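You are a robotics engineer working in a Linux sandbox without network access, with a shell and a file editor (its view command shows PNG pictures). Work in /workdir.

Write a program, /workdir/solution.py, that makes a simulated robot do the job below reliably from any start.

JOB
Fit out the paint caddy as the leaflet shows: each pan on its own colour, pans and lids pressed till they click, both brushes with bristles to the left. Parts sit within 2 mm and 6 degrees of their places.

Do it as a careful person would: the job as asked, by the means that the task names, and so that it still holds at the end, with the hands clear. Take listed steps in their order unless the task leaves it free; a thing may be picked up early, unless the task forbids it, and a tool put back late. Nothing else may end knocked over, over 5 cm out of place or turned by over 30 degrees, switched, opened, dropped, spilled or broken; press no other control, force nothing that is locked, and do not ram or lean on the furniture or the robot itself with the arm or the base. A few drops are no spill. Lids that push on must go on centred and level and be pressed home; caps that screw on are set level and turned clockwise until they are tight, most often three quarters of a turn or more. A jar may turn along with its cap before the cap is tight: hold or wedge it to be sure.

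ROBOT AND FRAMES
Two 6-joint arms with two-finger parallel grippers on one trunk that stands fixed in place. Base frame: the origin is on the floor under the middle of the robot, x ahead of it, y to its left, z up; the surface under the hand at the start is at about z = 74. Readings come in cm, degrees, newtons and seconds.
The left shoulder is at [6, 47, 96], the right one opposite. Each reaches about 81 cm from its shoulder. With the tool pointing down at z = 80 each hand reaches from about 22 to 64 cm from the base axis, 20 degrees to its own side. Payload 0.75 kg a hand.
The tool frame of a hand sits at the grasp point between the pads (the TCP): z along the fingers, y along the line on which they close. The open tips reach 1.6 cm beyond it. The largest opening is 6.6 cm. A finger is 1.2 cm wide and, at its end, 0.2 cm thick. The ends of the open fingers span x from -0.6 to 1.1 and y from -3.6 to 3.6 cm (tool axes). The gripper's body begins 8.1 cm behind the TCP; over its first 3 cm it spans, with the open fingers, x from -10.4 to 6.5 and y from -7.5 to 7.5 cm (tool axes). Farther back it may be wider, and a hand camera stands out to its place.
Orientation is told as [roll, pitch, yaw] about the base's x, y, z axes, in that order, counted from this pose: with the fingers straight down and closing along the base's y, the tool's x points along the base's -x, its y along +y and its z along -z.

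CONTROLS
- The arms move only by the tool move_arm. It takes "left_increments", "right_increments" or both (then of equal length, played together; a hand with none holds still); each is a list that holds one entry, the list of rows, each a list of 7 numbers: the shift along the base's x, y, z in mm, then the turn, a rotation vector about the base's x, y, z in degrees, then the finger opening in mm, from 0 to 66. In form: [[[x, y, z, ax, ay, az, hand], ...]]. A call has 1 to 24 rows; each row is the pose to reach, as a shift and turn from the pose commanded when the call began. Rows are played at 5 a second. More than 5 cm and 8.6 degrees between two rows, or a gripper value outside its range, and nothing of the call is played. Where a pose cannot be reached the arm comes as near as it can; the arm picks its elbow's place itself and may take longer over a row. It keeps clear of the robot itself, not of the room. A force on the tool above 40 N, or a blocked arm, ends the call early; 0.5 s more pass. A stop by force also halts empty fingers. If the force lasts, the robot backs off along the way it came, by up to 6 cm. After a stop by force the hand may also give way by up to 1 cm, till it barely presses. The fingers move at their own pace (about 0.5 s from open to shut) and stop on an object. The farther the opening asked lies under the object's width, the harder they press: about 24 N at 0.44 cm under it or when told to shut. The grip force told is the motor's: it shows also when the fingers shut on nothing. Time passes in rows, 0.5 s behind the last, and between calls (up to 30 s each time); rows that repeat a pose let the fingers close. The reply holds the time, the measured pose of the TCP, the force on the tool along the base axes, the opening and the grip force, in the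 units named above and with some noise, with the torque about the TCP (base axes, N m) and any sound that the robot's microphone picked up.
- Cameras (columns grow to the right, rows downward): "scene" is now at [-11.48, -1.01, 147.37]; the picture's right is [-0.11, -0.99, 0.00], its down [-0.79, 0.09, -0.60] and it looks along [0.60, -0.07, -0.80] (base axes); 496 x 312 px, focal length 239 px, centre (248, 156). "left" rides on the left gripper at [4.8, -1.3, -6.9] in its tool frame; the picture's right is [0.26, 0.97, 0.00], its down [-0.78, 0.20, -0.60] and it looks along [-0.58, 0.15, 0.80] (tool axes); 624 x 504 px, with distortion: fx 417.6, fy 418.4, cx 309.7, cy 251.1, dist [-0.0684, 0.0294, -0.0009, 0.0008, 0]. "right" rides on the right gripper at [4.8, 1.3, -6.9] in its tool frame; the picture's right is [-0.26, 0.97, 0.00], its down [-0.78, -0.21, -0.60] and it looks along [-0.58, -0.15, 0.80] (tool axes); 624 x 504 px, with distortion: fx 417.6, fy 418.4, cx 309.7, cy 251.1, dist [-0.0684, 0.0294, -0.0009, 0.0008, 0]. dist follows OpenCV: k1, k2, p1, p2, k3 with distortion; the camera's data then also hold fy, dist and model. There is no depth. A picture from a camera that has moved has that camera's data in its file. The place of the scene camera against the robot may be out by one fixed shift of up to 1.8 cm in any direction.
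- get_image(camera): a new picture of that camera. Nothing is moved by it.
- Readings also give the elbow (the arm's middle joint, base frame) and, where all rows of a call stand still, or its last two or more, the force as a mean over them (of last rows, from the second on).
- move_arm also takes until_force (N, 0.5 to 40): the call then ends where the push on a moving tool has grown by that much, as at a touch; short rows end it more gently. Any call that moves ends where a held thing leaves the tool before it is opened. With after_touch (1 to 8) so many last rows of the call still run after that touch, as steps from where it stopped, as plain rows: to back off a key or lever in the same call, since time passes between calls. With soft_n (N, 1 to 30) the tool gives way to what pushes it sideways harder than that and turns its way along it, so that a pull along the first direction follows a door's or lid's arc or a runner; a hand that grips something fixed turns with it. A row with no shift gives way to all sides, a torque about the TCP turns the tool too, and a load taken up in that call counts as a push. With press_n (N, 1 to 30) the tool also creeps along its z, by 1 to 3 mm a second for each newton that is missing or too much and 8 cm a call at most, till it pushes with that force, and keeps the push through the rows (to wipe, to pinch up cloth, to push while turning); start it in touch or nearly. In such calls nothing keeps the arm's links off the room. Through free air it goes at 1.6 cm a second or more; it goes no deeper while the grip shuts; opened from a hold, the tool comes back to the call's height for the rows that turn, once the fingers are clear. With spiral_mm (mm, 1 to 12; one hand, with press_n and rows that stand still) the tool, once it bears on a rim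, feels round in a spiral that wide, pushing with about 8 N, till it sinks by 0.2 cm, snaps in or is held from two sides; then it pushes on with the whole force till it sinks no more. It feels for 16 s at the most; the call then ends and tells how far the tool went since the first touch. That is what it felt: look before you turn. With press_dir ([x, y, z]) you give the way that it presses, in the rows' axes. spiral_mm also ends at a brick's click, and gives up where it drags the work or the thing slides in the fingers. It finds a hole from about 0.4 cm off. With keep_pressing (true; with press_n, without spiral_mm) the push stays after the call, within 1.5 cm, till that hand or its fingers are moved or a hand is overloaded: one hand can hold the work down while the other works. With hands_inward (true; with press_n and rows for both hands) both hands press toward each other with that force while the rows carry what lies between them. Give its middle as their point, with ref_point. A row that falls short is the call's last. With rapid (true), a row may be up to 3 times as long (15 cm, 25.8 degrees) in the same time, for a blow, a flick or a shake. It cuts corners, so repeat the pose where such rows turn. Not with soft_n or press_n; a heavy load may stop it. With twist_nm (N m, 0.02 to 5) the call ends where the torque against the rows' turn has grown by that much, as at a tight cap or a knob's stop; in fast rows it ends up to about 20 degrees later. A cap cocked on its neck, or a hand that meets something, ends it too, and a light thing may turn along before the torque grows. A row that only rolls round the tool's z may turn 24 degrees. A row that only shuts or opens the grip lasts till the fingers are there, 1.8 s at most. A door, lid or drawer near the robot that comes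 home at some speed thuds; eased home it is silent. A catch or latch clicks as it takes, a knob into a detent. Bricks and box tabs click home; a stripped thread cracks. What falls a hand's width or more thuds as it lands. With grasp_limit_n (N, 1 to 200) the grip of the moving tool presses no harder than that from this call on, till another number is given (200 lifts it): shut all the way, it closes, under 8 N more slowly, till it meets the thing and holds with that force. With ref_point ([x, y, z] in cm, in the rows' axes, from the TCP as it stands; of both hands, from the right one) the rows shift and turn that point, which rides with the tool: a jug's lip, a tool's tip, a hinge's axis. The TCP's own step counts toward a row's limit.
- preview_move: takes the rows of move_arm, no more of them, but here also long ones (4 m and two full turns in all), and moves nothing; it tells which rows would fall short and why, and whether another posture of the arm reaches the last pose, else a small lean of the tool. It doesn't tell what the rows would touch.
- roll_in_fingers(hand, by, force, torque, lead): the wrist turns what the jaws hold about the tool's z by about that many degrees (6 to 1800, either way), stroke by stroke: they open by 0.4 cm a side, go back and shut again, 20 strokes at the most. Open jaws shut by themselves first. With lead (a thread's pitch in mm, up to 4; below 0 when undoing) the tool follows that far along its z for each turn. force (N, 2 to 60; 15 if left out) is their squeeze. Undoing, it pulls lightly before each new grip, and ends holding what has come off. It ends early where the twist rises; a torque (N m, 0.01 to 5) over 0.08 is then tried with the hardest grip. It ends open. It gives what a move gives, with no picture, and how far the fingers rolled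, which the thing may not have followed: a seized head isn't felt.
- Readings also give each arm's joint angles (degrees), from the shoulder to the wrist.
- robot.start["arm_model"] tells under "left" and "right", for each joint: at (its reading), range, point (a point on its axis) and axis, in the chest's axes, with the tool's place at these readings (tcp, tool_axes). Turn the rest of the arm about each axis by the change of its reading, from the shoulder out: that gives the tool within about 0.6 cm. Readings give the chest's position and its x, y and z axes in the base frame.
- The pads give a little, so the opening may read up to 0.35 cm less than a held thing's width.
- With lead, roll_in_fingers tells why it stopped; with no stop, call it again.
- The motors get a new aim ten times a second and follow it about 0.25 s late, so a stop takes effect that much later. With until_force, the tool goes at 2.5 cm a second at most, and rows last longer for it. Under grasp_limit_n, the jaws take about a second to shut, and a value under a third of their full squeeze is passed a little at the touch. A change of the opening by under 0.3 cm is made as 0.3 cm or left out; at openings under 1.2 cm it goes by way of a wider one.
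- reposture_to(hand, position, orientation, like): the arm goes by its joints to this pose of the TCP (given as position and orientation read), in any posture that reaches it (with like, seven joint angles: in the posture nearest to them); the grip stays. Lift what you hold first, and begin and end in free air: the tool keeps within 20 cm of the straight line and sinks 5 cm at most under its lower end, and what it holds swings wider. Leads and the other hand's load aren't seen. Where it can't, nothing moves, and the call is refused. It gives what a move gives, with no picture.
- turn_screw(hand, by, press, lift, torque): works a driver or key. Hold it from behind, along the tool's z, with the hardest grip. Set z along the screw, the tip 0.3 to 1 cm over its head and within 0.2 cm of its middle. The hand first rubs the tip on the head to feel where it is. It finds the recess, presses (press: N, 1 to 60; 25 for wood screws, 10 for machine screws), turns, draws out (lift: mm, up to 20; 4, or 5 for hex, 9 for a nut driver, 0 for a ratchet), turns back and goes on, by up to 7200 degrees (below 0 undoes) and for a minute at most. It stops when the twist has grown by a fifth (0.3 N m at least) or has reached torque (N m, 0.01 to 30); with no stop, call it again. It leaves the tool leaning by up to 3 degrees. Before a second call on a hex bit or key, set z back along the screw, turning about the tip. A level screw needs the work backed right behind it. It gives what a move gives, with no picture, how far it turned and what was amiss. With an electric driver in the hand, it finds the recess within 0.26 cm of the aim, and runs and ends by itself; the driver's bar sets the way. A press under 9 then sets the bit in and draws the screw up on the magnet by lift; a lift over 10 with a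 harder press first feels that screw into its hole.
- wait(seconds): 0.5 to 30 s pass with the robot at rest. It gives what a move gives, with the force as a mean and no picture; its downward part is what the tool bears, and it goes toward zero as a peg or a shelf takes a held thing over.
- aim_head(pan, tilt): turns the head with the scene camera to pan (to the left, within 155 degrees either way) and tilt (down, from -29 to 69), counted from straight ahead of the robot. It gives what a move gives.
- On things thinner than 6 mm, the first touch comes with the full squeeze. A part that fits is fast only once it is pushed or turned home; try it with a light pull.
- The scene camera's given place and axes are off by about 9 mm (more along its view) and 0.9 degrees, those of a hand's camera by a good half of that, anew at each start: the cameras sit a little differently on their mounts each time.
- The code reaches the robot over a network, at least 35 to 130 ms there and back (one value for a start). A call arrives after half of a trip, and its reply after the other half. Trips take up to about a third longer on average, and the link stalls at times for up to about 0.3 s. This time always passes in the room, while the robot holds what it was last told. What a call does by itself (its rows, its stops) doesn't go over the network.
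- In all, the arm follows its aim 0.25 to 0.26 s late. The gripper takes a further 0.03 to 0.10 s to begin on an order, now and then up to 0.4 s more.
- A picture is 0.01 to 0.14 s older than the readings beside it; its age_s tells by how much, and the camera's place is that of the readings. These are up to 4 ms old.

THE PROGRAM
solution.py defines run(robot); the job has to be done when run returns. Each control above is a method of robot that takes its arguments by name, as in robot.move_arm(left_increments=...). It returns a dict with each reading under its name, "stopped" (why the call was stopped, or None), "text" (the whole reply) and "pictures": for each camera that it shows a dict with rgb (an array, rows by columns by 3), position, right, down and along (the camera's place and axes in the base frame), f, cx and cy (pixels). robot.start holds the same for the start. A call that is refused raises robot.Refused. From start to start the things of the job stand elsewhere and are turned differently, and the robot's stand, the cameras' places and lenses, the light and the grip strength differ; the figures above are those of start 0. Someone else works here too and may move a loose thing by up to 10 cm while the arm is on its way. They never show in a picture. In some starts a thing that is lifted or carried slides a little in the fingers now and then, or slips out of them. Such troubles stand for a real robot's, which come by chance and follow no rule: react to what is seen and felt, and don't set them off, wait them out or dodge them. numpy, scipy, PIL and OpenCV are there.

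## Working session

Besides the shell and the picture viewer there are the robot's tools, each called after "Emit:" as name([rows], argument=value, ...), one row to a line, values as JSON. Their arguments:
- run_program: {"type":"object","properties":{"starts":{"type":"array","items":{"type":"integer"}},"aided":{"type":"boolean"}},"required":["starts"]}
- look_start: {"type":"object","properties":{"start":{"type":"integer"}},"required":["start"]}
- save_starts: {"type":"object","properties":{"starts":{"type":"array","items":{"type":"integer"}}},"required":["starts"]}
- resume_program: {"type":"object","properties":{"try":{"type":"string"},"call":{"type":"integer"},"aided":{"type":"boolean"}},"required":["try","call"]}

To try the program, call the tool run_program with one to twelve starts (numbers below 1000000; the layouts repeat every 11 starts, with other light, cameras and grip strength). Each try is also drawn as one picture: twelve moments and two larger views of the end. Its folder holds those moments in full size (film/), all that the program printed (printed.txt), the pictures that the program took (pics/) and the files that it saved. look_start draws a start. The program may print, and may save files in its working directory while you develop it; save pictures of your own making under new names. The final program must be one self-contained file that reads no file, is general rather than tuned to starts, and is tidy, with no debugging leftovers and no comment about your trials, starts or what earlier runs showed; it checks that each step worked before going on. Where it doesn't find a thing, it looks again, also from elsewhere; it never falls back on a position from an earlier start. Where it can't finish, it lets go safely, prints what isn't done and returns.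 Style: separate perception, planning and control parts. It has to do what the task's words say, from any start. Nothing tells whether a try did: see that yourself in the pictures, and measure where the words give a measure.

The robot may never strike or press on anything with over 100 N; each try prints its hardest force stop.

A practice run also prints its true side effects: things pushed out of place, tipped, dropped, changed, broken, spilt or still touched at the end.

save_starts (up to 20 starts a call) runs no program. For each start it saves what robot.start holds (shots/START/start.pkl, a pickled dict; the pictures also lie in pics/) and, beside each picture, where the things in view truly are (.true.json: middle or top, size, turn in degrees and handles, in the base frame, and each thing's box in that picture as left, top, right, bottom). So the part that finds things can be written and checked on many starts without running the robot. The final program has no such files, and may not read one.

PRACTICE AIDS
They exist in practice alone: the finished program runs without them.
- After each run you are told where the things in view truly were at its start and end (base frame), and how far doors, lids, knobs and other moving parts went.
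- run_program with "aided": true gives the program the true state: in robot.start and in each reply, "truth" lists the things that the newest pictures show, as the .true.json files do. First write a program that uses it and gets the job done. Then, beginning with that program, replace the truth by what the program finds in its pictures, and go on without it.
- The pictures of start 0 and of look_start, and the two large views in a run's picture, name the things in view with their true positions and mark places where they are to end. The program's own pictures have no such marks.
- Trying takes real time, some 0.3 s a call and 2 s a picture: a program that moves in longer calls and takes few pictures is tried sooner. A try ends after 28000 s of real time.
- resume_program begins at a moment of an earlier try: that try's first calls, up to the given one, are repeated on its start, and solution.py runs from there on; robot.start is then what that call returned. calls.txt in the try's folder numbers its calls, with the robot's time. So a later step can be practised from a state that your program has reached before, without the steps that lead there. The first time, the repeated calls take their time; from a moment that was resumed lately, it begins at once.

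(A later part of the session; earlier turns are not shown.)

View /workdir/tmp/a.png

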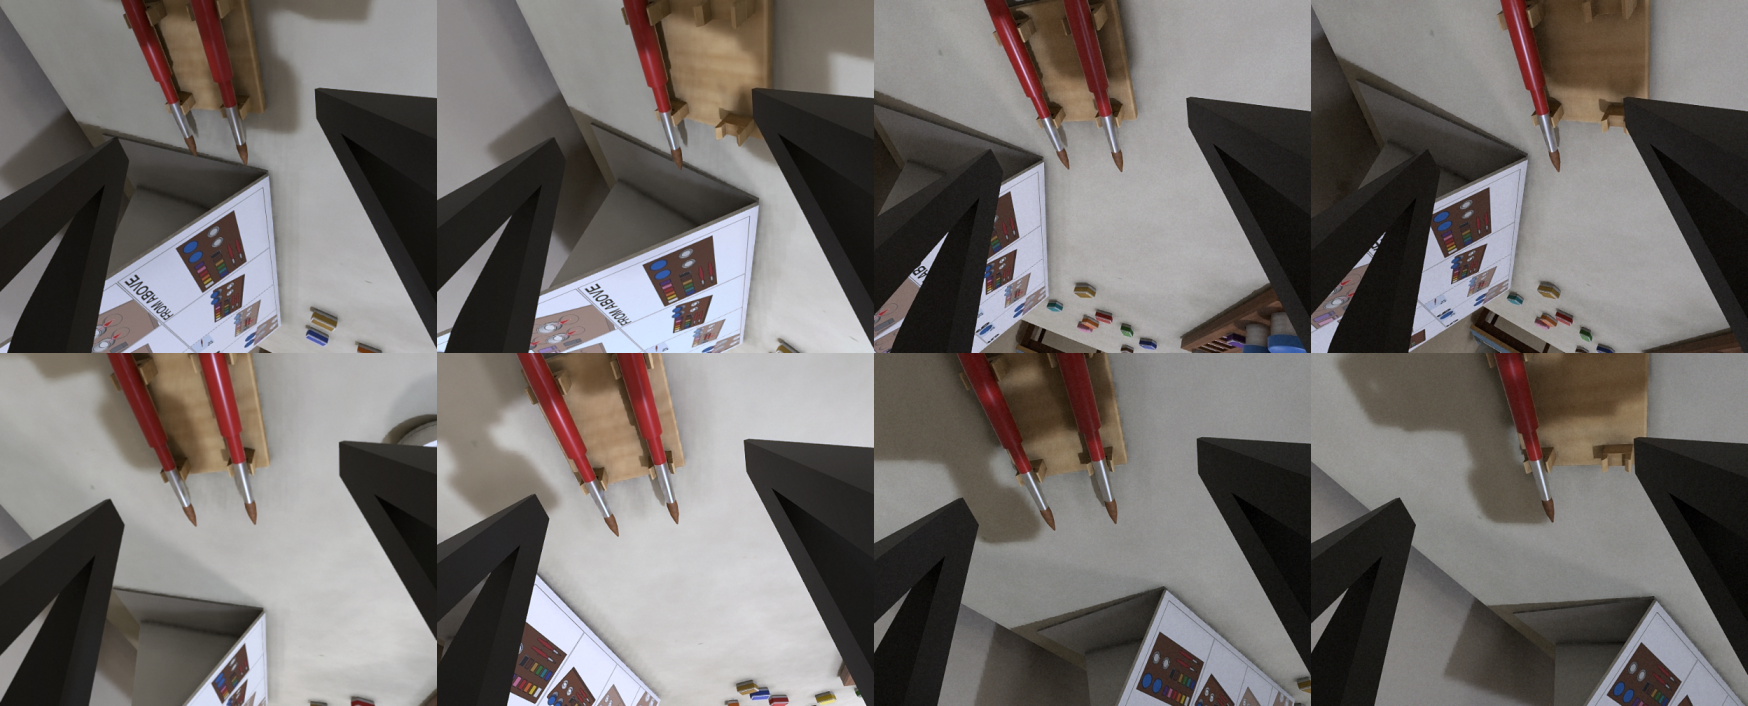

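```bash
cd /workdir && ls && wc -l src/* && cat build.sh && cat src/a_head.py src/b_shapes.py
```

```text
build.sh
dev
pics
runs
shots
solution.py
src
start0
tmp
   98 src/a_head.py
  309 src/b_shapes.py
  206 src/c_view.py
   89 src/d_caddy.py
  215 src/e_parts.py
  247 src/f_arm.py
  102 src/g_views.py
  268 src/h_plan.py
  199 src/i_hand.py
  200 src/j_job.py
 1933 total
#!/bin/bash
cd /workdir; cat src/[a-z]_*.py > dev/core.py
"""Fits out the paint caddy as its leaflet shows.

Parts of this file: geometry, shapes of the things, perception, arm control, planning, the job.
Lengths are in cm and angles in degrees; poses are 4 x 4 matrices.
"""
import copy
import itertools
from dataclasses import dataclass, replace

import cv2
import numpy as np
from scipy.optimize import least_squares
from scipy.spatial.transform import Rotation

# ======================================================================================
# Geometry
# ======================================================================================

UP = np.array([0.0, 0.0, 1.0])
TOOL_DOWN = np.diag([-1.0, 1.0, -1.0])


def turn(vector):
    return Rotation.from_rotvec(vector, degrees=True).as_matrix()


def turn_of(matrix):
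    return Rotation.from_matrix(matrix[:3, :3]).as_rotvec(degrees=True)


def pose(position=(0, 0, 0), rotation=None):
    out = np.eye(4)
    out[:3, 3] = position
    if rotation is not None:
        out[:3, :3] = rotation
    return out


def flat_pose(x, y, z, yaw):
    return pose((x, y, z), turn([0, 0, yaw]))


def nudge(six):
    """The pose for a shift followed by a rotation vector."""
    return pose(six[:3], turn(six[3:]))


def inverse(t):
    return pose(-t[:3, :3].T @ t[:3, 3], t[:3, :3].T)


def carry(t, points):
    return np.asarray(points, float) @ t[:3, :3].T + t[:3, 3]


def shifted(t, shift):
    return pose(t[:3, 3] + shift, t[:3, :3])


def gap(start, goal):
    """Shift and rotation vector from one pose to another, in the axes both are given in."""
    return np.r_[goal[:3, 3] - start[:3, 3], turn_of(goal[:3, :3] @ start[:3, :3].T)]


def advanced(t, six):
    return pose(t[:3, 3] + six[:3], turn(six[3:]) @ t[:3, :3])


def hand_pose(position, yaw, lean=(0, 0, 0)):
    """The tool pointing down with its camera behind it as seen along the yaw, then turned by the lean."""
    return pose(position, turn(lean) @ turn([0, 0, yaw]) @ TOOL_DOWN)


def yaw_of(t):
    return np.degrees(np.arctan2(t[1, 0], t[0, 0]))


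def tilt_of(t):
    return np.degrees(np.arccos(np.clip(t[2, 2], -1, 1)))


def wrapped(angle, period=360.0):
    return (angle + period / 2) % period - period / 2


def unit(v):
    return v / (np.linalg.norm(v, axis=-1, keepdims=True) + 1e-12)


def heading(angle):
    angle = np.radians(angle)
    return np.stack([np.cos(angle), np.sin(angle), 0 * angle], -1)


def box_corners(low, high):
    return np.array([(x, y, z) for x in (low[0], high[0]) for y in (low[1], high[1]) for z in (low[2], high[2])])


# ======================================================================================
# Shapes of the things
# ======================================================================================

TABLE_Z = 74.0
BOARD = np.array([15.6, 9.25])          # half sizes; the caddy's frame lies in its top face
BOARD_THICK = 1.8
CADDY_Z = TABLE_Z + BOARD_THICK
RECESS = 0.5                            # depth of slots and wells
SLOT = np.array([1.04, 1.63])
LABEL = np.array([0.81, 1.39])
WELL_RADIUS = 2.04
PAN = np.array([1.0, 1.6])
PAN_HEIGHT = 1.5
PAINT = np.array([0.9, 1.5])
PAN_BAND = (0.53, 1.29)
COLOURS = ["white", "yellow", "orange", "red", "pink", "purple", "blue", "teal", "green", "gold", "brown", "black"]
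SLOTS = {name: np.array([-13.3 + 2.9 * (i % 6), 5.95 if i < 6 else -0.05]) for i, name in enumerate(COLOURS)}
ROUND = {"dish": (1.97, 1.78, 1.69), "cup": (1.99, 3.58, 1.7), "lid": (2.33, 1.1, 0)}   # radius, height, bore
HANDLE = ([-7.2, -3.3, 0.6, 0.65, 2.45], [0.36, 0.55, 0.55, 0.39, 0.39])                # places and radii
FERRULE = (2.45, 5.5)
BRUSH_LEVELS = (TABLE_Z + 2.0, TABLE_Z + 0.58)                                          # on the rack, on the table
CLIPS = [(-5.5, -4.65), (-5.5, -7.65)]
CLIP_TOP = 1.35
WELLS = {"dish": [(6.4, -1.75), (12.2, -1.75)], "cup": [(6.4, 5.75), (12.2, 5.75)]}
LID_DEPTH = 0.8
LEAFLET = (42.0, 29.7, 30.0)            # width, height, backward lean

# Colours as they show when the table top shows as "table".
PALETTE = dict(
    table=(170, 170, 170), wood=(112, 72, 52), wall=(62, 40, 30), floor=(150, 152, 160), rim=(190, 195, 210),
    white=(195, 200, 220), yellow=(198, 172, 24), orange=(188, 101, 34), red=(152, 32, 37), pink=(188, 111, 158),
    purple=(82, 46, 138), blue=(40, 64, 170), teal=(37, 125, 147), green=(58, 116, 60), gold=(148, 122, 56),
    brown=(86, 55, 46), black=(30, 31, 35), side=(140, 142, 152), shade=(150, 140, 125),
    dish=(200, 203, 220), cup=(110, 112, 120), lid=(42, 90, 165), brush=(145, 30, 36), steel=(150, 150, 155),
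    bristle=(125, 78, 50), dull=(75, 66, 56))
SHADOW = np.array([0.68, 0.63, 0.54])   # what a full shadow leaves of red, green and blue
DARK_LEVEL = 15.0
BLOOM = 0.002                           # how far a pan's bright rim seems to spread, for each cm it is away


@dataclass(frozen=True, eq=False)
class Place:
    """Where a part belongs: its pose in the caddy's frame, how deep it goes in, and the arm that puts it there."""
    kind: str
    pose: np.ndarray
    depth: float
    side: str

    @property
    def buried(self):
        return RECESS + 0.1 if self.pose[2, 3] < 0 else -1.0

    @property
    def clicks(self):
        return self.kind in COLOURS or self.kind == "lid"

    @property
    def box(self):
        return np.sort(carry(self.pose, body_of(self.kind)), axis=0) + [[-0.08], [0.08]]


PLACES = ([Place(colour, flat_pose(*SLOTS[colour], -RECESS, 0), RECESS, "left") for colour in COLOURS]
          + [Place(kind, flat_pose(*well, -RECESS, 180), RECESS, "right") for kind in WELLS for well in WELLS[kind]]
          + [Place("lid", flat_pose(*well, ROUND["cup"][1] - RECESS - LID_DEPTH, 180), LID_DEPTH, "right") for well in WELLS["cup"]]
          + [Place("brush", flat_pose(*clip, 1.1, 180), 0.8, "right") for clip in CLIPS])


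def body_of(kind):
    """The lowest and the highest corner of the box round a part, in its own frame."""
    if kind == "brush":
        return np.array([(-7.5, -0.55, -0.55), (7.5, 0.55, 0.55)])
    half, height = ((ROUND[kind][0],) * 2, ROUND[kind][1]) if kind in ROUND else (PAN, PAN_HEIGHT)
    return np.array([(-half[0], -half[1], 0), (*half, height)])


def hull_of(kind):
    """Points that span a part's body."""
    if kind not in ROUND:
        return box_corners(*body_of(kind))
    ring = ROUND[kind][0] * heading(np.arange(12) * 30.0)
    return np.r_[ring, ring + ROUND[kind][1] * UP]


def tone(colour):
    return np.log(np.asarray(PALETTE[colour] if isinstance(colour, str) else colour, np.float32) + DARK_LEVEL)


@dataclass
class Edges:
    """Points on a thing's edges, with the way along and across each and the step in tone across it (0: any step)."""
    points: np.ndarray
    along: np.ndarray
    across: np.ndarray
    step: np.ndarray

    def where(self, keep):
        return Edges(self.points[keep], self.along[keep], self.across[keep], self.step[keep])

    def moved(self, t):
        return Edges(carry(t, self.points), self.along @ t[:3, :3].T, self.across @ t[:3, :3].T, self.step)

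    def response(self, steps):
        """How strongly steps in tone, a row of them for each point, show its edge; and how strongly they should."""
        size = np.linalg.norm(self.step, axis=1)
        return (np.where(size[:, None] > 0, np.einsum("ijk,ik->ij", steps, unit(self.step)), np.linalg.norm(steps, axis=2)),
                np.where(size > 0, np.minimum(size, 0.9), 0.35))

    def facing(self, eye):
        """How far the eye stands out to the outer side of each level edge, for each cm of its height."""
        sight = eye - self.points
        return (sight * self.across).sum(1) / np.maximum(sight[:, 2], 0.1)


def joined(parts):
    return Edges(*(np.concatenate([getattr(p, name) for p in parts]) for name in ("points", "along", "across", "step")))


def make_edges(points, along, across, inner, outer):
    points = np.asarray(points, float)
    step = 0 if outer is None else tone(outer) - tone(inner)
    return Edges(points, *(np.broadcast_to(np.asarray(v, float), points.shape) for v in (along, across, step)))


def line_edges(start, end, across, inner, outer, spacing):
    start, end = np.array(start, float), np.array(end, float)
    count = max(2, int(np.linalg.norm(end - start) / spacing) + 1)
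    return make_edges(np.linspace(start, end, count), unit(end - start), across, inner, outer)


def rectangle_edges(middle, half, z, inner, outer, spacing=0.3, corner=0.15):
    sides = []
    for out in np.array([(1, 0, 0), (-1, 0, 0), (0, 1, 0), (0, -1, 0)], float):
        centre = np.r_[middle, z] + out * np.r_[half, 0]
        run = np.cross(UP, out) * np.r_[half - corner, 0]
        sides.append(line_edges(centre - run, centre + run, out, inner, outer, spacing))
    return joined(sides)


def circle_edges(middle, radius, z, inner, outer, count=48):
    out = heading(np.arange(count) * 360.0 / count)
    return make_edges(np.r_[middle, z] + radius * out, np.cross(UP, out), out, inner, outer)


def hidden_by_boxes(points, eye, boxes):
    """Which lines of sight from the points to the eye pass through one of the (low, high) boxes."""
    hidden = np.zeros(len(points), bool)
    sight = eye - points + 1e-9
    for low, high in boxes:
        a, b = (np.asarray(low) - points) / sight, (np.asarray(high) - points) / sight
        enter, leave = np.minimum(a, b).max(1), np.maximum(a, b).min(1)
        hidden |= (enter < leave) & (leave > 0) & (enter < 1)
    return hidden


def grid(middle, half, z, count):
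    x, y = np.meshgrid(np.linspace(-half[0], half[0], count[0]), np.linspace(-half[1], half[1], count[1]))
    return np.c_[x.ravel() + middle[0], y.ravel() + middle[1], np.full(x.size, z)]


def pan_edges(colour, eye, ground):
    """The borders of a pan's paint, of its top and of the band round its sides."""
    top = rectangle_edges((0, 0), PAN, PAN_HEIGHT, "rim", ground, 0.2)
    parts = [top.where(top.facing(eye) < 0)]
    if colour == "white":
        brink = rectangle_edges((0, 0), PAN, PAN_HEIGHT, "rim", "side", 0.2)
        foot = rectangle_edges((0, 0), PAN, 0, "side", None if ground is None else "shade", 0.2)
        return joined(parts + [brink.where(brink.facing(eye) >= 0), foot.where(foot.facing(eye) > 0.25)])
    parts = [rectangle_edges((0, 0), PAINT - BLOOM * (np.linalg.norm(eye) - 10), PAN_HEIGHT, colour, "rim", 0.2, 0.2)]
    for z, way in zip(PAN_BAND, (-1, 1)):
        ring = rectangle_edges((0, 0), PAN, z, colour, "rim", 0.25)
        ring = ring.where(ring.facing(eye) > 0.25)
        parts.append(Edges(ring.points, ring.along, ring.across * 0 + way * UP, ring.step))
    return joined(parts)


def held_white_edges(eye):
    """The edges of the white pan that show between the fingers, where its top lies in shade and its near side is bright."""
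    near = np.sign(eye[0])
    crossing = [(1, 0.18, "side", "dull"), (1, PAN_HEIGHT, "side", "rim"), (0.8, PAN_HEIGHT, "side", "rim"), (-1, PAN_HEIGHT, "rim", None)]
    parts = [line_edges((near * x, -1.45, z), (near * x, 1.45, z), (near * np.sign(x), 0, 0), *tones, 0.2) for x, z, *tones in crossing]
    return joined(parts + [line_edges((near, y, 0.3), (near, y, 1.4), (0, y, 0), "rim", "black", 0.07) for y in (-1.62, 1.62)])


def round_edges(kind, eye, ground):
    """The outline of a cup, dish or lid, and the borders of an open rim."""
    radius, height, bore = ROUND[kind]
    ground = None if kind == "cup" else ground
    top = circle_edges((0, 0), radius, height, kind, ground)
    foot = circle_edges((0, 0), radius, 0, kind, ground if kind == "lid" else None)
    parts = [top.where(top.facing(eye) < 0), foot.where(foot.facing(eye) > 0.05)]
    if np.hypot(*eye[:2]) > radius + 0.25 * eye[2]:
        for way in (-1, 1):
            out = heading(np.degrees(np.arctan2(eye[1], eye[0]) + way * np.arccos(radius / np.hypot(*eye[:2]))))
            parts.append(line_edges(radius * out + 0.2 * UP, radius * out + (height - 0.2) * UP, out,
                                    kind, ground if kind == "lid" else None, 0.4))
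    if bore:
        shade = "side" if kind == "dish" else None
        brink, mouth = circle_edges((0, 0), radius, height, kind, shade), circle_edges((0, 0), bore, height, kind, shade)
        parts += [brink.where(brink.facing(eye) > 0.05), Edges(mouth.points, mouth.along, -mouth.across, mouth.step)]
    return joined(parts)


def brush_edges(eye):
    """The outline of a brush's handle and the ends of its ferrule; the bristles point along x."""
    xs = np.r_[np.arange(-7.0, 0.4, 0.25), np.arange(1.0, 2.3, 0.25)]
    radii = np.interp(xs, *HANDLE)
    toward = unit(eye * [0, 1, 1])
    side = np.cross(toward, (1, 0, 0))
    sine = radii / np.linalg.norm(eye[1:])
    parts = [make_edges(np.outer(xs, (1, 0, 0)) + radii[:, None] * (np.outer(sine, toward) + way * side),
                        (1, 0, 0), way * side, "brush", "dull") for way in (-1, 1)]
    angles = np.radians(np.linspace(-50, 50, 7))[:, None]
    out, around = np.cos(angles) * toward + np.sin(angles) * side, np.cos(angles) * side - np.sin(angles) * toward
    parts += [make_edges((FERRULE[0], 0, 0) + 0.4 * out, around, (1, 0, 0), "brush", "steel"),
              make_edges((FERRULE[1], 0, 0) + 0.4 * out, around, (1, 0, 0), "steel", "bristle")]
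    return joined(parts)


def part_shape(kind, ground="table", buried=-1.0, held=False):
    """The function that gives a part's edges, above the height to which it is buried, as seen from an eye.

    A part's frame lies in its underside, a brush's in its middle.
    """
    def shape(eye):
        if kind == "brush":
            return brush_edges(eye)
        if kind == "white" and held:
            edges = held_white_edges(eye)
        else:
            edges = (round_edges if kind in ROUND else pan_edges)(kind, eye, ground)
        return edges.where(edges.points[:, 2] > buried)
    return shape


def landmark_edges(place, eye):
    """The edges of a seated part that tell where the caddy is."""
    if place.kind in ("dish", "lid"):
        edges = round_edges(place.kind, carry(inverse(place.pose), eye), None)
        return [edges.where(edges.points[:, 2] == ROUND[place.kind][1]).moved(place.pose)]
    if place.kind in COLOURS[1:]:
        return [rectangle_edges((0, 0), PAINT, PAN_HEIGHT, place.kind, "rim").moved(place.pose)]
    return []


def caddy_edges(eye, filled=()):
    """The caddy's edges that show from the eye, with parts in these places."""
    rim = rectangle_edges((0, 0), BOARD, 0, "wood", "table", 0.5, 0.3)
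    foot = rectangle_edges((0, 0), BOARD, -BOARD_THICK, "wall", "table", 0.7, 0.3)
    parts = [rim.where(rim.facing(eye) < -0.03), foot.where(foot.facing(eye) > 0.1)]
    for colour, middle in SLOTS.items():
        if any(place.kind == colour for place in filled):
            continue
        floor = [rectangle_edges(middle, SLOT, -RECESS, "floor", "wall")]
        if colour != "white":
            floor.append(rectangle_edges(middle, LABEL, -RECESS, colour, "floor", corner=0.3))
        floor = joined(floor)
        passing = floor.points + (eye - floor.points) * RECESS / (eye[2] + RECESS)
        parts.append(floor.where((np.abs(passing[:, :2] - middle) - SLOT).max(1) < -0.08))
        near = rectangle_edges(middle, SLOT, 0, "floor", "wood")
        far = rectangle_edges(middle, SLOT, 0, "wall", "wood")
        over_label = rectangle_edges(middle, SLOT, 0, colour, "wood", corner=0.6)
        slant = near.facing(eye) * RECESS
        parts += [near.where((slant > 0.01) & (slant < 0.14)), far.where(slant < -0.15)]
        if colour not in ("brown", "orange"):
            parts.append(over_label.where(over_label.facing(eye) * RECESS > 0.3))
    for middle in WELLS["dish"] + WELLS["cup"]:
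        lip = circle_edges(middle, WELL_RADIUS, 0, "wall", "wood")
        bottom = circle_edges(middle, WELL_RADIUS, -RECESS, "wood", "wall")
        parts += [lip.where(lip.facing(eye) < -0.25), bottom.where(bottom.facing(eye) < -0.25)]
    owned = [(None, joined(parts))] + [(place, edges) for place in filled for edges in landmark_edges(place, eye)]
    return joined([edges.where(~hidden_by_boxes(edges.points, eye, [place.box for place in filled if place is not owner]))
                   for owner, edges in owned])


def caddy_patches(filled=()):
    """Points inside the caddy's coloured areas and round it, and their tones."""
    seated = [place.kind for place in filled]
    patches = [(grid(SLOTS[c], LABEL * 0.6, PAN_HEIGHT - RECESS if c in seated else -RECESS, (3, 4)), c) for c in COLOURS]
    patches += [(grid((-6, y), (8.5, 0), 0, (20, 1)), "wood") for y in (2.95, -3.0)]
    patches += [(grid((9.3, 0), (5.5, 8), 0, (6, 8)), "wood"),
                (rectangle_edges((0, 0), BOARD - 0.5, 0, "wood", "wood", 1.0).points, "wood"),
                (rectangle_edges((0, 0), BOARD + 1.0, -BOARD_THICK / 2, "wood", "wood", 1.0).points, "table")]
    return coloured(patches)


def coloured(patches):
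    return (np.concatenate([points for points, _ in patches]),
            np.concatenate([np.tile(tone(colour), (len(points), 1)) for points, colour in patches]))


def finger_hulls(opening):
    """Convex bodies, in the tool's frame, that hold the fingers."""
    blade = [(x, y, 1.6) for x in (-0.1, 0.9) for y in (0, 0.2)] + \
            [(x, y, -4.6) for x in (-1.35, 2.45) for y in (0, 1.75)]
    root = box_corners((-1.35, 0.05, -6.0), (2.75, 2.0, -4.6))
    return [(np.array(body) + (0, opening / 2, 0)) * (1, side, 1) for side in (-1, 1) for body in (blade, root)]


def hand_points(opening):
    """Points all over the fingers and the front of the gripper's body, in the tool's frame."""
    points = [grid((-1.95, 0), (8.45, 7.5), z, (9, 8)) for z in (-8.1, -11.1)] + [grid((4.8, 0), (1.7, 3.0), -6.0, (2, 4))]
    for z in (1.6, 1.0, 0.3, -0.5, -1.5, -2.5, -3.5, -4.6, -6.0):
        back, front, thick = (np.interp(z, (-4.6, 1.6), ends) for ends in ((-1.35, -0.15), (2.45, 0.9), (1.75, 0.2)))
        points += [grid(((back + front) / 2, side * (opening + thick) / 2), ((front - back) / 2, thick / 2), z, (3, 2))
                   for side in (-1, 1)]
    return np.concatenate(points)
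```

```bash
cd /workdir && cat src/c_view.py src/d_caddy.py
```

```text
# ======================================================================================
# Perception: pictures, and fitting a shape to one
# ======================================================================================

def table_colour(rgb):
    """The colour of the lit table top in a picture that shows much of it."""
    pixels = cv2.resize(rgb, None, fx=0.25, fy=0.25, interpolation=cv2.INTER_AREA).reshape(-1, 3).astype(float)
    red, green, blue = pixels.T + 1
    pale = pixels[(red / green < 1.4) & (green / blue < 1.55) & (green / blue > 1.0) & (green > 60)]
    if len(pale) < 200:
        return None
    low, high = np.percentile(pale[:, 1], [45, 85])
    return np.median(pale[(pale[:, 1] >= low) & (pale[:, 1] <= high)], axis=0)


def chroma(tones):
    return tones - tones.mean(-1, keepdims=True)


def camera_pose(picture):
    axes = np.array([picture["right"], picture["down"], picture["along"]], float).T
    return pose(picture["position"], Rotation.from_matrix(axes).as_matrix())


class View:
    """One picture, with its colours evened out by the table's, and the camera's lens and pose."""

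    def __init__(self, picture, white):
        self.rgb = picture["rgb"].astype(np.float32) * (np.float32(PALETTE["table"]) / np.float32(white))
        self.smooth = cv2.GaussianBlur(self.rgb, (0, 0), 0.8)
        self.pose = camera_pose(picture)
        self.focal = np.array([picture["f"], picture.get("fy", picture["f"])], float)
        self.centre = np.array([picture["cx"], picture["cy"]], float) - 0.5
        self.dist = np.array(picture.get("dist", np.zeros(5)), float)
        self.clear = np.zeros(self.rgb.shape[:2], np.uint8)
        self.clear[3:-3, 3:-3] = 1

    @property
    def eye(self):
        return self.pose[:3, 3]

    def seen_from(self, camera):
        other = copy.copy(self)
        other.pose = camera
        return other

    def unmasked(self):
        other = copy.copy(self)
        other.clear = np.pad(np.ones_like(self.clear[6:, 6:]), 3)
        return other

    def project(self, points):
        local = (np.asarray(points, float) - self.eye) @ self.pose[:3, :3]
        depth = np.maximum(local[..., 2], 0.05)
        x, y = local[..., 0] / depth, local[..., 1] / depth
        r2 = np.minimum(x * x + y * y, 1.5)
        k1, k2, p1, p2, k3 = self.dist
        gain = 1 + r2 * (k1 + r2 * (k2 + r2 * k3))
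        x0, y0 = np.clip(x, -1.2, 1.2), np.clip(y, -1.2, 1.2)
        bent = np.stack([x * gain + 2 * p1 * x0 * y0 + p2 * (r2 + 2 * x0 * x0),
                         y * gain + p1 * (r2 + 2 * y0 * y0) + 2 * p2 * x0 * y0], -1)
        return bent * self.focal + self.centre

    def rays(self, pixels):
        lens = np.array([[self.focal[0], 0, self.centre[0]], [0, self.focal[1], self.centre[1]], [0, 0, 1]])
        flat = cv2.undistortPoints(np.asarray(pixels, float).reshape(-1, 1, 2), lens, self.dist).reshape(-1, 2)
        return unit(np.c_[flat, np.ones(len(flat))] @ self.pose[:3, :3].T)

    def on_level(self, pixels, z):
        rays = self.rays(pixels)
        return self.eye + rays * ((z - self.eye[2]) / np.minimum(rays[:, 2], -1e-3))[:, None]

    def blank(self, corners, margin=7):
        """Leaves out the part of the picture that a convex body covers."""
        corners = np.asarray(corners, float)
        share = np.linspace(0, 1, 6)[:, None, None, None]
        points = (corners[None, :, None] * share + corners[None, None] * (1 - share)).reshape(-1, 3)
        points = points[(points - self.eye) @ self.pose[:3, 2] > 0.4]
        if len(points) > 2:
            hull = cv2.convexHull(self.project(points).round().astype(np.int32))
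            cv2.fillConvexPoly(self.clear, hull, 0)
            cv2.polylines(self.clear, [hull], True, 0, 2 * margin + 1)

    def sample(self, image, pixels, how=cv2.INTER_LINEAR):
        pixels = np.asarray(pixels, np.float32)
        table = pixels.reshape(-1, pixels.shape[-2], 2)
        values = cv2.remap(image, table[..., 0], table[..., 1], how, borderMode=cv2.BORDER_CONSTANT)
        return values.reshape(pixels.shape[:-1] + image.shape[2:])

    def shows(self, pixels):
        return self.sample(self.clear, pixels, cv2.INTER_NEAREST) > 0


@dataclass
class Fit:
    """A thing's pose in one picture, the share that agrees of its edge points that show, their number, and the pose's covariance."""
    pose: np.ndarray
    share: float = 0.0
    count: int = 0
    covariance: np.ndarray = None


def edge_lines(view, edges):
    """Where the edge points fall in the picture, and the way across the edge there."""
    pixels = view.project(edges.points)
    along = unit(view.project(edges.points + 0.01 * edges.along) - pixels)
    normal = np.c_[along[:, 1], -along[:, 0]]
    outward = view.project(edges.points + 0.01 * edges.across) - pixels
    return pixels, normal * np.sign((normal * outward).sum(1) + 1e-12)[:, None]


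def find_edges(view, edges, pixels, normal, reach):
    """Looks across each edge for its step in tone. Gives how far off it lies, and whether there is one."""
    offsets = np.arange(-reach - 2, reach + 2.1, 0.5)
    profile = view.sample(view.smooth, pixels[:, None] + offsets[None, :, None] * normal[:, None]) + DARK_LEVEL
    level = profile.mean(1, keepdims=True)
    level = 0.5 * (level + level.mean(2, keepdims=True))
    steps, offsets = (profile[:, 5:] - profile[:, :-5]) / level, (offsets[5:] + offsets[:-5]) / 2
    rise, size = edges.response(steps)
    inner = rise[:, 1:-1]
    peaks = np.where((inner >= rise[:, :-2]) & (inner >= rise[:, 2:]), inner, 0)
    merit = np.minimum(peaks, 0.7 * size[:, None]) * (1 - 0.45 * (offsets[1:-1] / (reach + 1)) ** 2) + 0.05 * peaks
    row, best = np.arange(len(pixels)), merit.argmax(1) + 1
    before, top, after = rise[row, best - 1], rise[row, best], rise[row, best + 1]
    offset = offsets[best] + 0.25 * np.clip((before - after) / np.minimum(before - 2 * top + after, -1e-6), -1, 1)
    return offset, peaks[row, best - 1] > np.maximum(0.2 * size, 0.04)


def fit_edges(view, shape, start, prior, reaches=(8, 6, 4, 3, 2), anchor=None):
    """Moves a shape, from the start pose on, till its edges lie on the picture's.

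    shape(eye) gives the edges that show from a point in the thing's own frame. The prior tells how far
    (cm along and degrees about the base's axes) the pose may lie from the anchor, or else from the start.
    """
    anchor = start if anchor is None else anchor
    current, weight = start, np.diag(1 / np.asarray(prior, float) ** 2)
    fit = Fit(start)
    for reach in reaches:
        own = shape(carry(inverse(current), view.eye))
        if len(own.points):
            own = own.where(view.shows(view.project(carry(current, own.points))))
        if len(own.points) < 8:
            return Fit(start)
        pixels, normal = edge_lines(view, own.moved(current))
        offset, found = find_edges(view, own, pixels, normal, reach)
        target = pixels + offset[:, None] * normal
        for _ in range(4):
            points = carry(current, own.points)
            pixels = view.project(points)
            miss = ((target - pixels) * normal).sum(1)
            slope = np.stack([((view.project(points + 0.01 * axis) - pixels) * normal).sum(1) * 100 for axis in np.eye(3)], 1)
            jacobian = np.c_[slope, np.cross(points - current[:3, 3], slope) * np.pi / 180]
            trust = found / (1 + (miss / (0.25 * reach)) ** 2) ** 2
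            information = (jacobian.T * trust) @ jacobian + weight
            current = advanced(current, np.linalg.solve(
                information, (jacobian.T * trust) @ miss + weight @ gap(current, anchor)))
        agree = found & (np.abs(miss) < 1.2)
        fit = Fit(current, agree.mean(), len(agree), np.linalg.inv(information))
    return fit


def best_fit(view, shape, starts, prior, reaches, anchor=None, enough=0.92):
    best = Fit(starts[0])
    for start in starts:
        if best.share < enough:
            best = max(best, fit_edges(view, shape, start, prior, reaches, anchor), key=lambda fit: fit.share)
    return best


def likeness(seen, wanted):
    """From 1 where the tones seen suit the one wanted, in light or shade, down to -0.6."""
    darker = (seen - wanted).mean(-1)
    off = np.linalg.norm(chroma(seen - wanted), axis=-1) + 0.4 * np.maximum(np.abs(darker + 0.25) - 0.5, 0)
    return np.clip(1 - off / (0.2 + 0.25 * np.linalg.norm(chroma(wanted))), -0.6, 1)


def match_patches(view, patches, start, span, spins=(0,), scales=(1,), stride=3):
    """The pose, within span pixels of the start, at which a thing's coloured patches suit the picture best."""
    points, wanted = patches
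    small = cv2.resize(view.rgb, None, fx=1 / stride, fy=1 / stride, interpolation=cv2.INTER_AREA)
    clear = cv2.resize(view.clear, small.shape[1::-1], interpolation=cv2.INTER_NEAREST) > 0
    seen = np.log(small + DARK_LEVEL)
    kinds, which = np.unique(wanted, axis=0, return_inverse=True)
    steps = int(np.ceil(span / stride))
    gains = np.zeros((len(kinds), seen.shape[0] + 4 * steps + 2, seen.shape[1] + 4 * steps + 2), np.float32)
    pad = 2 * steps + 1
    for k, kind in enumerate(kinds):
        gains[k, pad:-pad, pad:-pad] = likeness(seen, kind) * clear
    best = (-np.inf, start)
    for spin in spins:
        for scale in scales:
            trial = pose(view.eye + (start[:3, 3] - view.eye) * scale, turn([0, 0, spin]) @ start[:3, :3])
            cells = ((view.project(carry(trial, points)) + 0.5) / stride).astype(int) + pad
            inside = ((cells >= steps) & (cells < np.array(gains.shape[:0:-1]) - steps)).all(1)
            score = np.zeros((2 * steps + 1, 2 * steps + 1), np.float32)
            for (x, y), k in zip(cells[inside], which.ravel()[inside]):
                score += gains[k, y - steps:y + steps + 1, x - steps:x + steps + 1]
            if inside.any() and score.max() > best[0]:
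                shift = (np.array(np.unravel_index(score.argmax(), score.shape))[::-1] - steps) * stride
                middle = view.project(carry(trial, points[inside]).mean(0))
                old, new = view.rays([middle, middle + shift])
                swing = turn(np.degrees(np.cross(old, new)))
                best = (score.max(), pose(view.eye + swing @ (trial[:3, 3] - view.eye), swing @ trial[:3, :3]))
    return best[1], best[0]


# ======================================================================================
# Perception: the caddy, and calibrating the arms by it
# ======================================================================================

def search_caddy(view, cell=0.5):
    """Likely poses of the caddy anywhere on the table, the best first."""
    xs, ys = np.arange(0, 100, cell), np.arange(-70, 70, cell)
    pixels = view.project(np.stack(np.broadcast_arrays(xs[:, None], ys[None], CADDY_Z), -1))
    seen, clear = np.log(view.sample(view.rgb, pixels) + DARK_LEVEL), view.shows(pixels)
    points, wanted = caddy_patches()
    kinds, which = np.unique(wanted, axis=0, return_inverse=True)
    gains = [(likeness(seen, kind) * clear).astype(np.float32) for kind in kinds]
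    pad, found = int(21 / cell), []
    for yaw in range(0, 360, 4):
        cells = (carry(flat_pose(0, 0, 0, yaw), points)[:, :2] / cell).round().astype(int) + pad
        score = sum(gains[k][i:i + len(xs) - 2 * pad, j:j + len(ys) - 2 * pad] for (i, j), k in zip(cells, which.ravel()))
        i, j = np.unravel_index(score.argmax(), score.shape)
        found.append((score[i, j], flat_pose(xs[i + pad], ys[j + pad], CADDY_Z, yaw)))
    poses = []
    for _, caddy in sorted(found, key=lambda item: -item[0]):
        if all(abs(wrapped(yaw_of(caddy) - yaw_of(other))) > 30 for other in poses):
            poses.append(caddy)
    return poses[:2]


def find_leaflet(view):
    """The pose of the leaflet's foot, with x pointing behind it, if the view shows its white sheet."""
    red, _, blue = np.moveaxis(np.log(view.smooth + DARK_LEVEL) - tone("table"), -1, 0)
    white = cv2.morphologyEx(((blue - red > 0.04) & (blue > 0.05)).astype(np.uint8), cv2.MORPH_CLOSE, np.ones((3, 3)))
    count, labels, boxes, _ = cv2.connectedComponentsWithStats(white)
    if count < 2:
        return None
    pixels = np.argwhere(labels == 1 + boxes[1:, 4].argmax())[:, ::-1]
    left, right = view.on_level([pixels[(pixels @ way).argmax()] for way in ((-1, 1), (1, 1))], TABLE_Z)
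    if abs(np.linalg.norm(left - right) - LEAFLET[0]) > 8:
        return None
    return flat_pose(*(left + right) / 2, np.degrees(np.arctan2(right[0] - left[0], left[1] - right[1])))


def sight_caddy(view, guess, filled=()):
    """Fits the caddy to a picture from a camera whose pose is known only roughly."""
    start, _ = match_patches(view, caddy_patches(filled), guess, 80, (-8, -4, 0, 4, 8), (0.92, 1, 1.08))
    fit = fit_edges(view, lambda eye: caddy_edges(eye, filled), start, [2, 2, 2, 5, 5, 5], (12, 9, 7, 5, 4, 3, 2))
    return fit if fit.share > 0.62 and fit.share * fit.count > 150 else None


def track_caddy(view, caddy, filled):
    """Fits the caddy, with parts in these places, where it has moved but little."""
    starts = [caddy] + [shifted(caddy, step * way) for step in (0.3, 0.7) for way in heading(np.arange(6) * 60.0 + 100 * step)]
    return best_fit(view, lambda eye: caddy_edges(eye, filled), starts, [0.3, 0.3, 0.06, 0.2, 0.2, 0.7],
                    (12, 8, 5, 4, 3, 2), levelled(caddy), enough=0.75)


def levelled(caddy):
    return flat_pose(*caddy[:2, 3], CADDY_Z, yaw_of(caddy))


def calibrate(arms, sights, caddy):
    """Sets each arm's joint offsets and camera mount so that all (arm, view, fit) sights agree. Gives the caddy's pose."""
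    prepared = []
    for arm, view, fit in sights:
        lever = np.eye(6)
        lever[:3, 3:] = np.cross(np.eye(3), fit.pose[:3, 3] - view.eye).T * np.pi / 180
        spread = 4 * fit.covariance + lever @ np.diag([0.03] * 3 + [0.06] * 3) ** 2 @ lever.T
        prepared.append((arms.index(arm), view.read_angles, inverse(view.pose) @ fit.pose,
                         np.linalg.inv(np.linalg.cholesky(spread))))
    prior = np.array(([2.5] * 6 + [0.7] * 3 + [0.7] * 3 + [0.2, 0.2, 0.2]) * len(arms) + [5, 5, 10])

    def parts(values):
        own = values[:-3].reshape(len(arms), 15)
        mounts = [arm.read_mount @ nudge(v[6:12]) for arm, v in zip(arms, own)]
        places = [flat_pose(*(caddy[:2, 3] + v[:2]), CADDY_Z, yaw_of(caddy) + v[2]) for v in own[:, 12:] + values[-3:]]
        return own[:, :6], mounts, places

    def misses(values):
        offsets, mounts, places = parts(values)
        rows = [weight @ gap(places[k], arms[k].chain.forward(angles + offsets[k]) @ mounts[k] @ seen)
                for k, angles, seen, weight in prepared]
        return np.r_[np.ravel(rows), values / prior]

    solution = least_squares(misses, np.zeros(len(prior)), x_scale=prior, max_nfev=15)
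    solution = least_squares(misses, solution.x, x_scale=prior, loss="cauchy", f_scale=2.5, max_nfev=15)
    offsets, mounts, places = parts(solution.x)
    for arm, offset, mount in zip(arms, offsets, mounts):
        arm.offsets, arm.mount = offset, mount
    doubts = np.sqrt(np.diag(np.linalg.inv(solution.jac.T @ solution.jac)))[:-3].reshape(len(arms), 15)
    return places[0], doubts[:, 6:9].max(1)
```

```bash
cd /workdir && cat src/e_parts.py
```

```text
# ======================================================================================
# Perception: the loose parts
# ======================================================================================

CELL = 0.125
PLAN_Z = TABLE_Z + PAN_HEIGHT
ON_TABLE = [1.0, 1.0, 0.04, 0.02, 0.02, 20]
SIGHT_RANGE = 60.0
LEAST_SHARE = {"cup": 0.5, "dish": 0.52, "white": 0.6, "brush": 0.55}


@dataclass(eq=False)
class Part:
    """A loose part: a pan's colour or another kind, its pose, how well it fitted and from how far it was seen."""
    kind: str
    pose: np.ndarray
    share: float = 1.0
    distance: float = 0.0

    @property
    def place(self):
        return self.pose[:3, 3]

    def overlaps(self, other):
        return np.linalg.norm((self.place - other.place)[:2]) < sum(1.9 if p.kind in ROUND else 1.0 for p in (self, other))


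class Plan:
    """A part of a picture, redrawn as if seen from straight above, with the strength of its edges in 18 directions."""
    PAD = 28

    def __init__(self, view, low, high):
        self.view, self.low = view, np.asarray(low, float) - self.PAD * CELL
        count = ((np.asarray(high) - low) / CELL).astype(int) + 2 * self.PAD + 1
        points = self.points(np.stack(np.meshgrid(*map(np.arange, count), indexing="ij"), -1))
        pixels = view.project(points)
        nearest = np.linalg.norm(points - view.eye, axis=2).min()
        blurred = cv2.GaussianBlur(view.rgb, (0, 0), max(0.6, 0.45 * CELL * view.focal[0] / nearest))
        self.tones = np.log(view.sample(blurred, pixels) + DARK_LEVEL)
        self.clear = cv2.erode(view.shows(pixels).astype(np.uint8), np.ones((3, 3))) > 0
        dx, dy = (cv2.Sobel(self.tones, -1, *order) / 4 for order in ((0, 1), (1, 0)))
        xx, xy, yy = ((a * b).sum(2) for a, b in ((dx, dx), (dx, dy), (dy, dy)))
        sizes = [np.sqrt(np.abs(c * c * xx + 2 * c * s * xy + s * s * yy))
                 for c, s, _ in heading(np.arange(18) * 10.0).astype(np.float32)]
        rises = [np.maximum(sizes[k] - 1.5 * sizes[k - 9], 0) * self.clear for k in range(18)]
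        self.edges = [rise / (rise + 0.04) for rise in rises]

    def points(self, cells):
        cells = np.asarray(cells, float)
        return np.concatenate([self.low + CELL * cells, np.full(cells.shape[:-1] + (1,), PLAN_Z)], -1)

    def at_height(self, cells, z):
        eye = self.view.eye
        return eye + (self.points(cells) - eye) * (eye[2] - z) / (eye[2] - PLAN_Z)

    def match(self, outline, z):
        """For each cell, how well the edges of a level outline at height z show with its middle there."""
        scale = (self.view.eye[2] - PLAN_Z) / (self.view.eye[2] - z)
        cells = np.clip((outline.points[:, :2] * scale / CELL).round().astype(int), -self.PAD, self.PAD) + self.PAD
        ways = (np.degrees(np.arctan2(outline.across[:, 1], outline.across[:, 0])) / 10).round().astype(int) % 18
        rows, columns = np.array(self.clear.shape) - 2 * self.PAD
        score = np.zeros((rows, columns), np.float32)
        for (i, j), way in zip(cells, ways):
            score += self.edges[way][i:i + rows, j:j + columns]
        return np.pad(score / len(cells), self.PAD)


def peaks_of(score, least, apart):
    size = 2 * int(apart / CELL) + 1
    cells = np.argwhere((score >= cv2.dilate(score, np.ones((size, size)))) & (score > least))
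    return cells[np.argsort(-score[tuple(cells.T)])]


def tone_at(view, points):
    """The middling tone at those of the points that show, or None if few do."""
    pixels = view.project(points)
    pixels = pixels[view.shows(pixels)]
    if len(pixels) < 0.5 * len(points):
        return None
    return np.median(np.log(view.sample(view.smooth, pixels) + DARK_LEVEL), axis=0)


def colour_miss(seen, name):
    """How far a tone lies from what a colour looks like in shade, in light or with a sheen on it."""
    colour = np.array(PALETTE[name], float)
    shaded = colour * SHADOW ** np.linspace(0, 1.5, 7)[:, None]
    shiny = (colour ** 2.2 + np.linspace(0, 0.48, 7)[:, None] ** 2.2 * np.array(PALETTE["white"]) ** 2.2) ** (1 / 2.2)
    miss = seen - np.log(np.r_[shaded, shiny] + DARK_LEVEL)
    return np.min(np.linalg.norm(chroma(miss), axis=1) + 0.5 * np.maximum(np.abs(miss.mean(1)) - 0.08, 0))


def paint_colour(view, pan):
    """The colour of the paint in a pan at this pose, if it shows plainly."""
    seen = tone_at(view, carry(pan, grid((0, 0), PAINT * 0.7, PAN_HEIGHT, (4, 6))))
    if seen is None:
        return None
    miss, colour = min((colour_miss(seen, colour), colour) for colour in COLOURS)
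    return colour if miss < 0.28 else None


def table_share(view, points):
    """The share of the points, among those that show, that look like the table top in light or shade."""
    pixels = view.project(points)
    pixels = pixels[view.shows(pixels)]
    if len(pixels) < 5:
        return 0.0
    red, green, blue = np.log(view.sample(view.smooth, pixels) + DARK_LEVEL).T - tone("table")[:, None]
    warmth = red - blue
    return np.mean((warmth > -0.04) & (warmth < 0.1 - 0.5 * np.minimum(green, -0.1))
                   & (np.abs(green - 0.6 * red - 0.4 * blue) < 0.06))


def pan_guesses(plan):
    top = rectangle_edges((0, 0), (PAN + PAINT) / 2, 0, "rim", None, 0.3, 0.25)
    scores = np.array([plan.match(top.moved(flat_pose(0, 0, 0, yaw)), PLAN_Z) for yaw in range(0, 180, 10)])
    for i, j in peaks_of(scores.max(0), 0.52, 0.7):
        guess = flat_pose(*plan.points((i, j))[:2], TABLE_Z, 10 * scores[:, i, j].argmax())
        colour = paint_colour(plan.view, guess)
        if colour and (colour != "white" or scores[:, i, j].max() > 0.68):
            yield colour, guess


def round_guesses(plan):
    for kind, (radius, height, bore) in ROUND.items():
        rim = joined([circle_edges((0, 0), r, 0, kind, None, 36) for r in (radius, bore) if r])
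        for cell in peaks_of(plan.match(rim, TABLE_Z + height), 0.48, 0.6):
            guess = flat_pose(*plan.at_height(cell, TABLE_Z + height)[:2], TABLE_Z, 0)
            seen = tone_at(plan.view, carry(guess, grid((0, 0), (1.1, 1.1), height, (5, 5))))
            if seen is not None and (likeness(seen, tone("lid")) > 0.1 if kind == "lid" else np.linalg.norm(chroma(seen)) < 0.25):
                yield kind, guess


def redness(tones):
    red, green, blue = np.moveaxis(tones, -1, 0)
    return red - green - np.maximum(green - blue, 0)


def brush_guesses(plan):
    _, labels, boxes, _ = cv2.connectedComponentsWithStats(((redness(plan.tones) > 0.4) & plan.clear).astype(np.uint8))
    for label, level in itertools.product(np.flatnonzero(boxes[1:, 4] * CELL ** 2 > 3) + 1, BRUSH_LEVELS):
        points = plan.at_height(np.argwhere(labels == label), level)
        middle = points.mean(0)
        axis, side, _ = np.linalg.svd(points - middle, full_matrices=False)[2]
        if not 4 < np.ptp(points @ axis) < 12 or np.std(points @ side) > 0.55:
            continue
        for way in (axis, -axis):
            place = middle + way * (((points - middle) @ way).max() - FERRULE[0])
            guess = flat_pose(*place, np.degrees(np.arctan2(way[1], way[0])))
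            steel, hair = (tone_at(plan.view, carry(guess, grid((x, 0), (0.4, 0.15), 0.1, (5, 3)))) for x in (4.4, 6.2))
            if steel is None or hair is None or hair[0] - hair[2] < max(0.35, steel[0] - steel[2] + 0.25):
                continue
            if on_rack(plan.view, guess) == (level == BRUSH_LEVELS[0]):
                yield "brush", guess


def fit_part(view, kind, guess):
    """The part at about this pose, if its edges show there and the table shows round it."""
    place = guess[:3, 3]
    ring = place + np.concatenate([heading(np.arange(24) * 15.0) * r for r in ((8, 9) if kind == "brush" else (3.3, 4.0))])
    if table_share(view, ring + UP) < 0.5:
        return None
    distance = np.linalg.norm(view.eye - place)
    reach = int(np.clip((240 if kind == "brush" else 85) / distance, 3, 14))
    onward = unit((place - view.eye) * (1, 1, 0))
    fit = best_fit(view, part_shape(kind), [shifted(guess, onward * d) for d in (0, 0.2, -0.2, 0.4)], ON_TABLE,
                   (reach, (reach + 2) // 2, 3, 2))
    return Part(kind, fit.pose, fit.share, distance) if fit.share > LEAST_SHARE.get(kind, 0.7) else None


def find_parts(view, caddy, around=None, within=SIGHT_RANGE):
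    """The parts that the view shows standing on the table or lying on the rack, near the point given or anywhere."""
    points = table_points(*WORK_AREA, 1.5)
    near = np.linalg.norm((points - (view.eye if around is None else around))[:, :2], axis=1) < within
    points = points[near & in_sight(view, points)]
    if not len(points):
        return []
    plan = Plan(view, points[:, :2].min(0) - 1, points[:, :2].max(0) + 1)
    found = [fit_part(view, kind, guess) for kind, guess in (*pan_guesses(plan), *round_guesses(plan), *brush_guesses(plan))
             if off_caddy(caddy, guess[:3, 3]) > 0 and in_sight(view, guess[None, :3, 3])[0]]
    parts = []
    for part in sorted(filter(None, found), key=lambda part: -part.share):
        if not any(part.overlaps(other) for other in parts):
            parts.append(part)
    return parts


def fit_held(view, kind, held, buried):
    """The pose, in the tool's frame, of the part that the fingers hold about there."""
    own = (view if kind == "brush" else view.unmasked()).seen_from(inverse(view.tool) @ view.pose)
    middle = body_of(kind).mean(0)
    starts = [held] + [shifted(held, (x, 0, z)) for x, z in ((0.2, 0), (-0.2, 0), (0, 0.25), (0, -0.25), (0.45, 0), (-0.45, 0))]
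    starts += [held @ pose(middle, turn([0, angle, 0])) @ pose(-middle) for angle in (10, -10, 20, -20)]
    prior = [0.02, 0.3, 0.03, 0.1, 0.5, 0.3] if kind == "brush" else [0.4, 0.3, 0.3, 1, 8, 1]
    return best_fit(own, part_shape(kind, None, buried, True), starts, prior, (12, 8, 5, 3, 2), held, 0.85)


def fit_placed(view, caddy, place):
    """The pose, from its place on, of the part that sits about there."""
    own = view.seen_from(inverse(caddy @ place.pose) @ view.pose)
    starts = [np.eye(4)] + [pose((*way[:2], z)) for z in (0, 0.4) for way in 0.3 * heading(np.arange(4) * 90.0)]
    return best_fit(own, part_shape(place.kind, None, place.buried), starts, [0.4, 0.4, 0.3, 3, 3, 3], (10, 7, 5, 3, 2), np.eye(4), 0.8)


def off_caddy(caddy, points):
    """How far the points lie outside the board's outline."""
    return np.linalg.norm(np.maximum(np.abs(carry(inverse(caddy), points)[..., :2]) - BOARD, 0), axis=-1)


def in_sight(view, points):
    """Which points lie in the picture, near and steeply enough to tell what stands there."""
    sight = view.eye - points
    distance = np.linalg.norm(sight, axis=1)
    return (distance < SIGHT_RANGE) & (sight[:, 2] > 0.55 * distance) & view.shows(view.project(points))
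```

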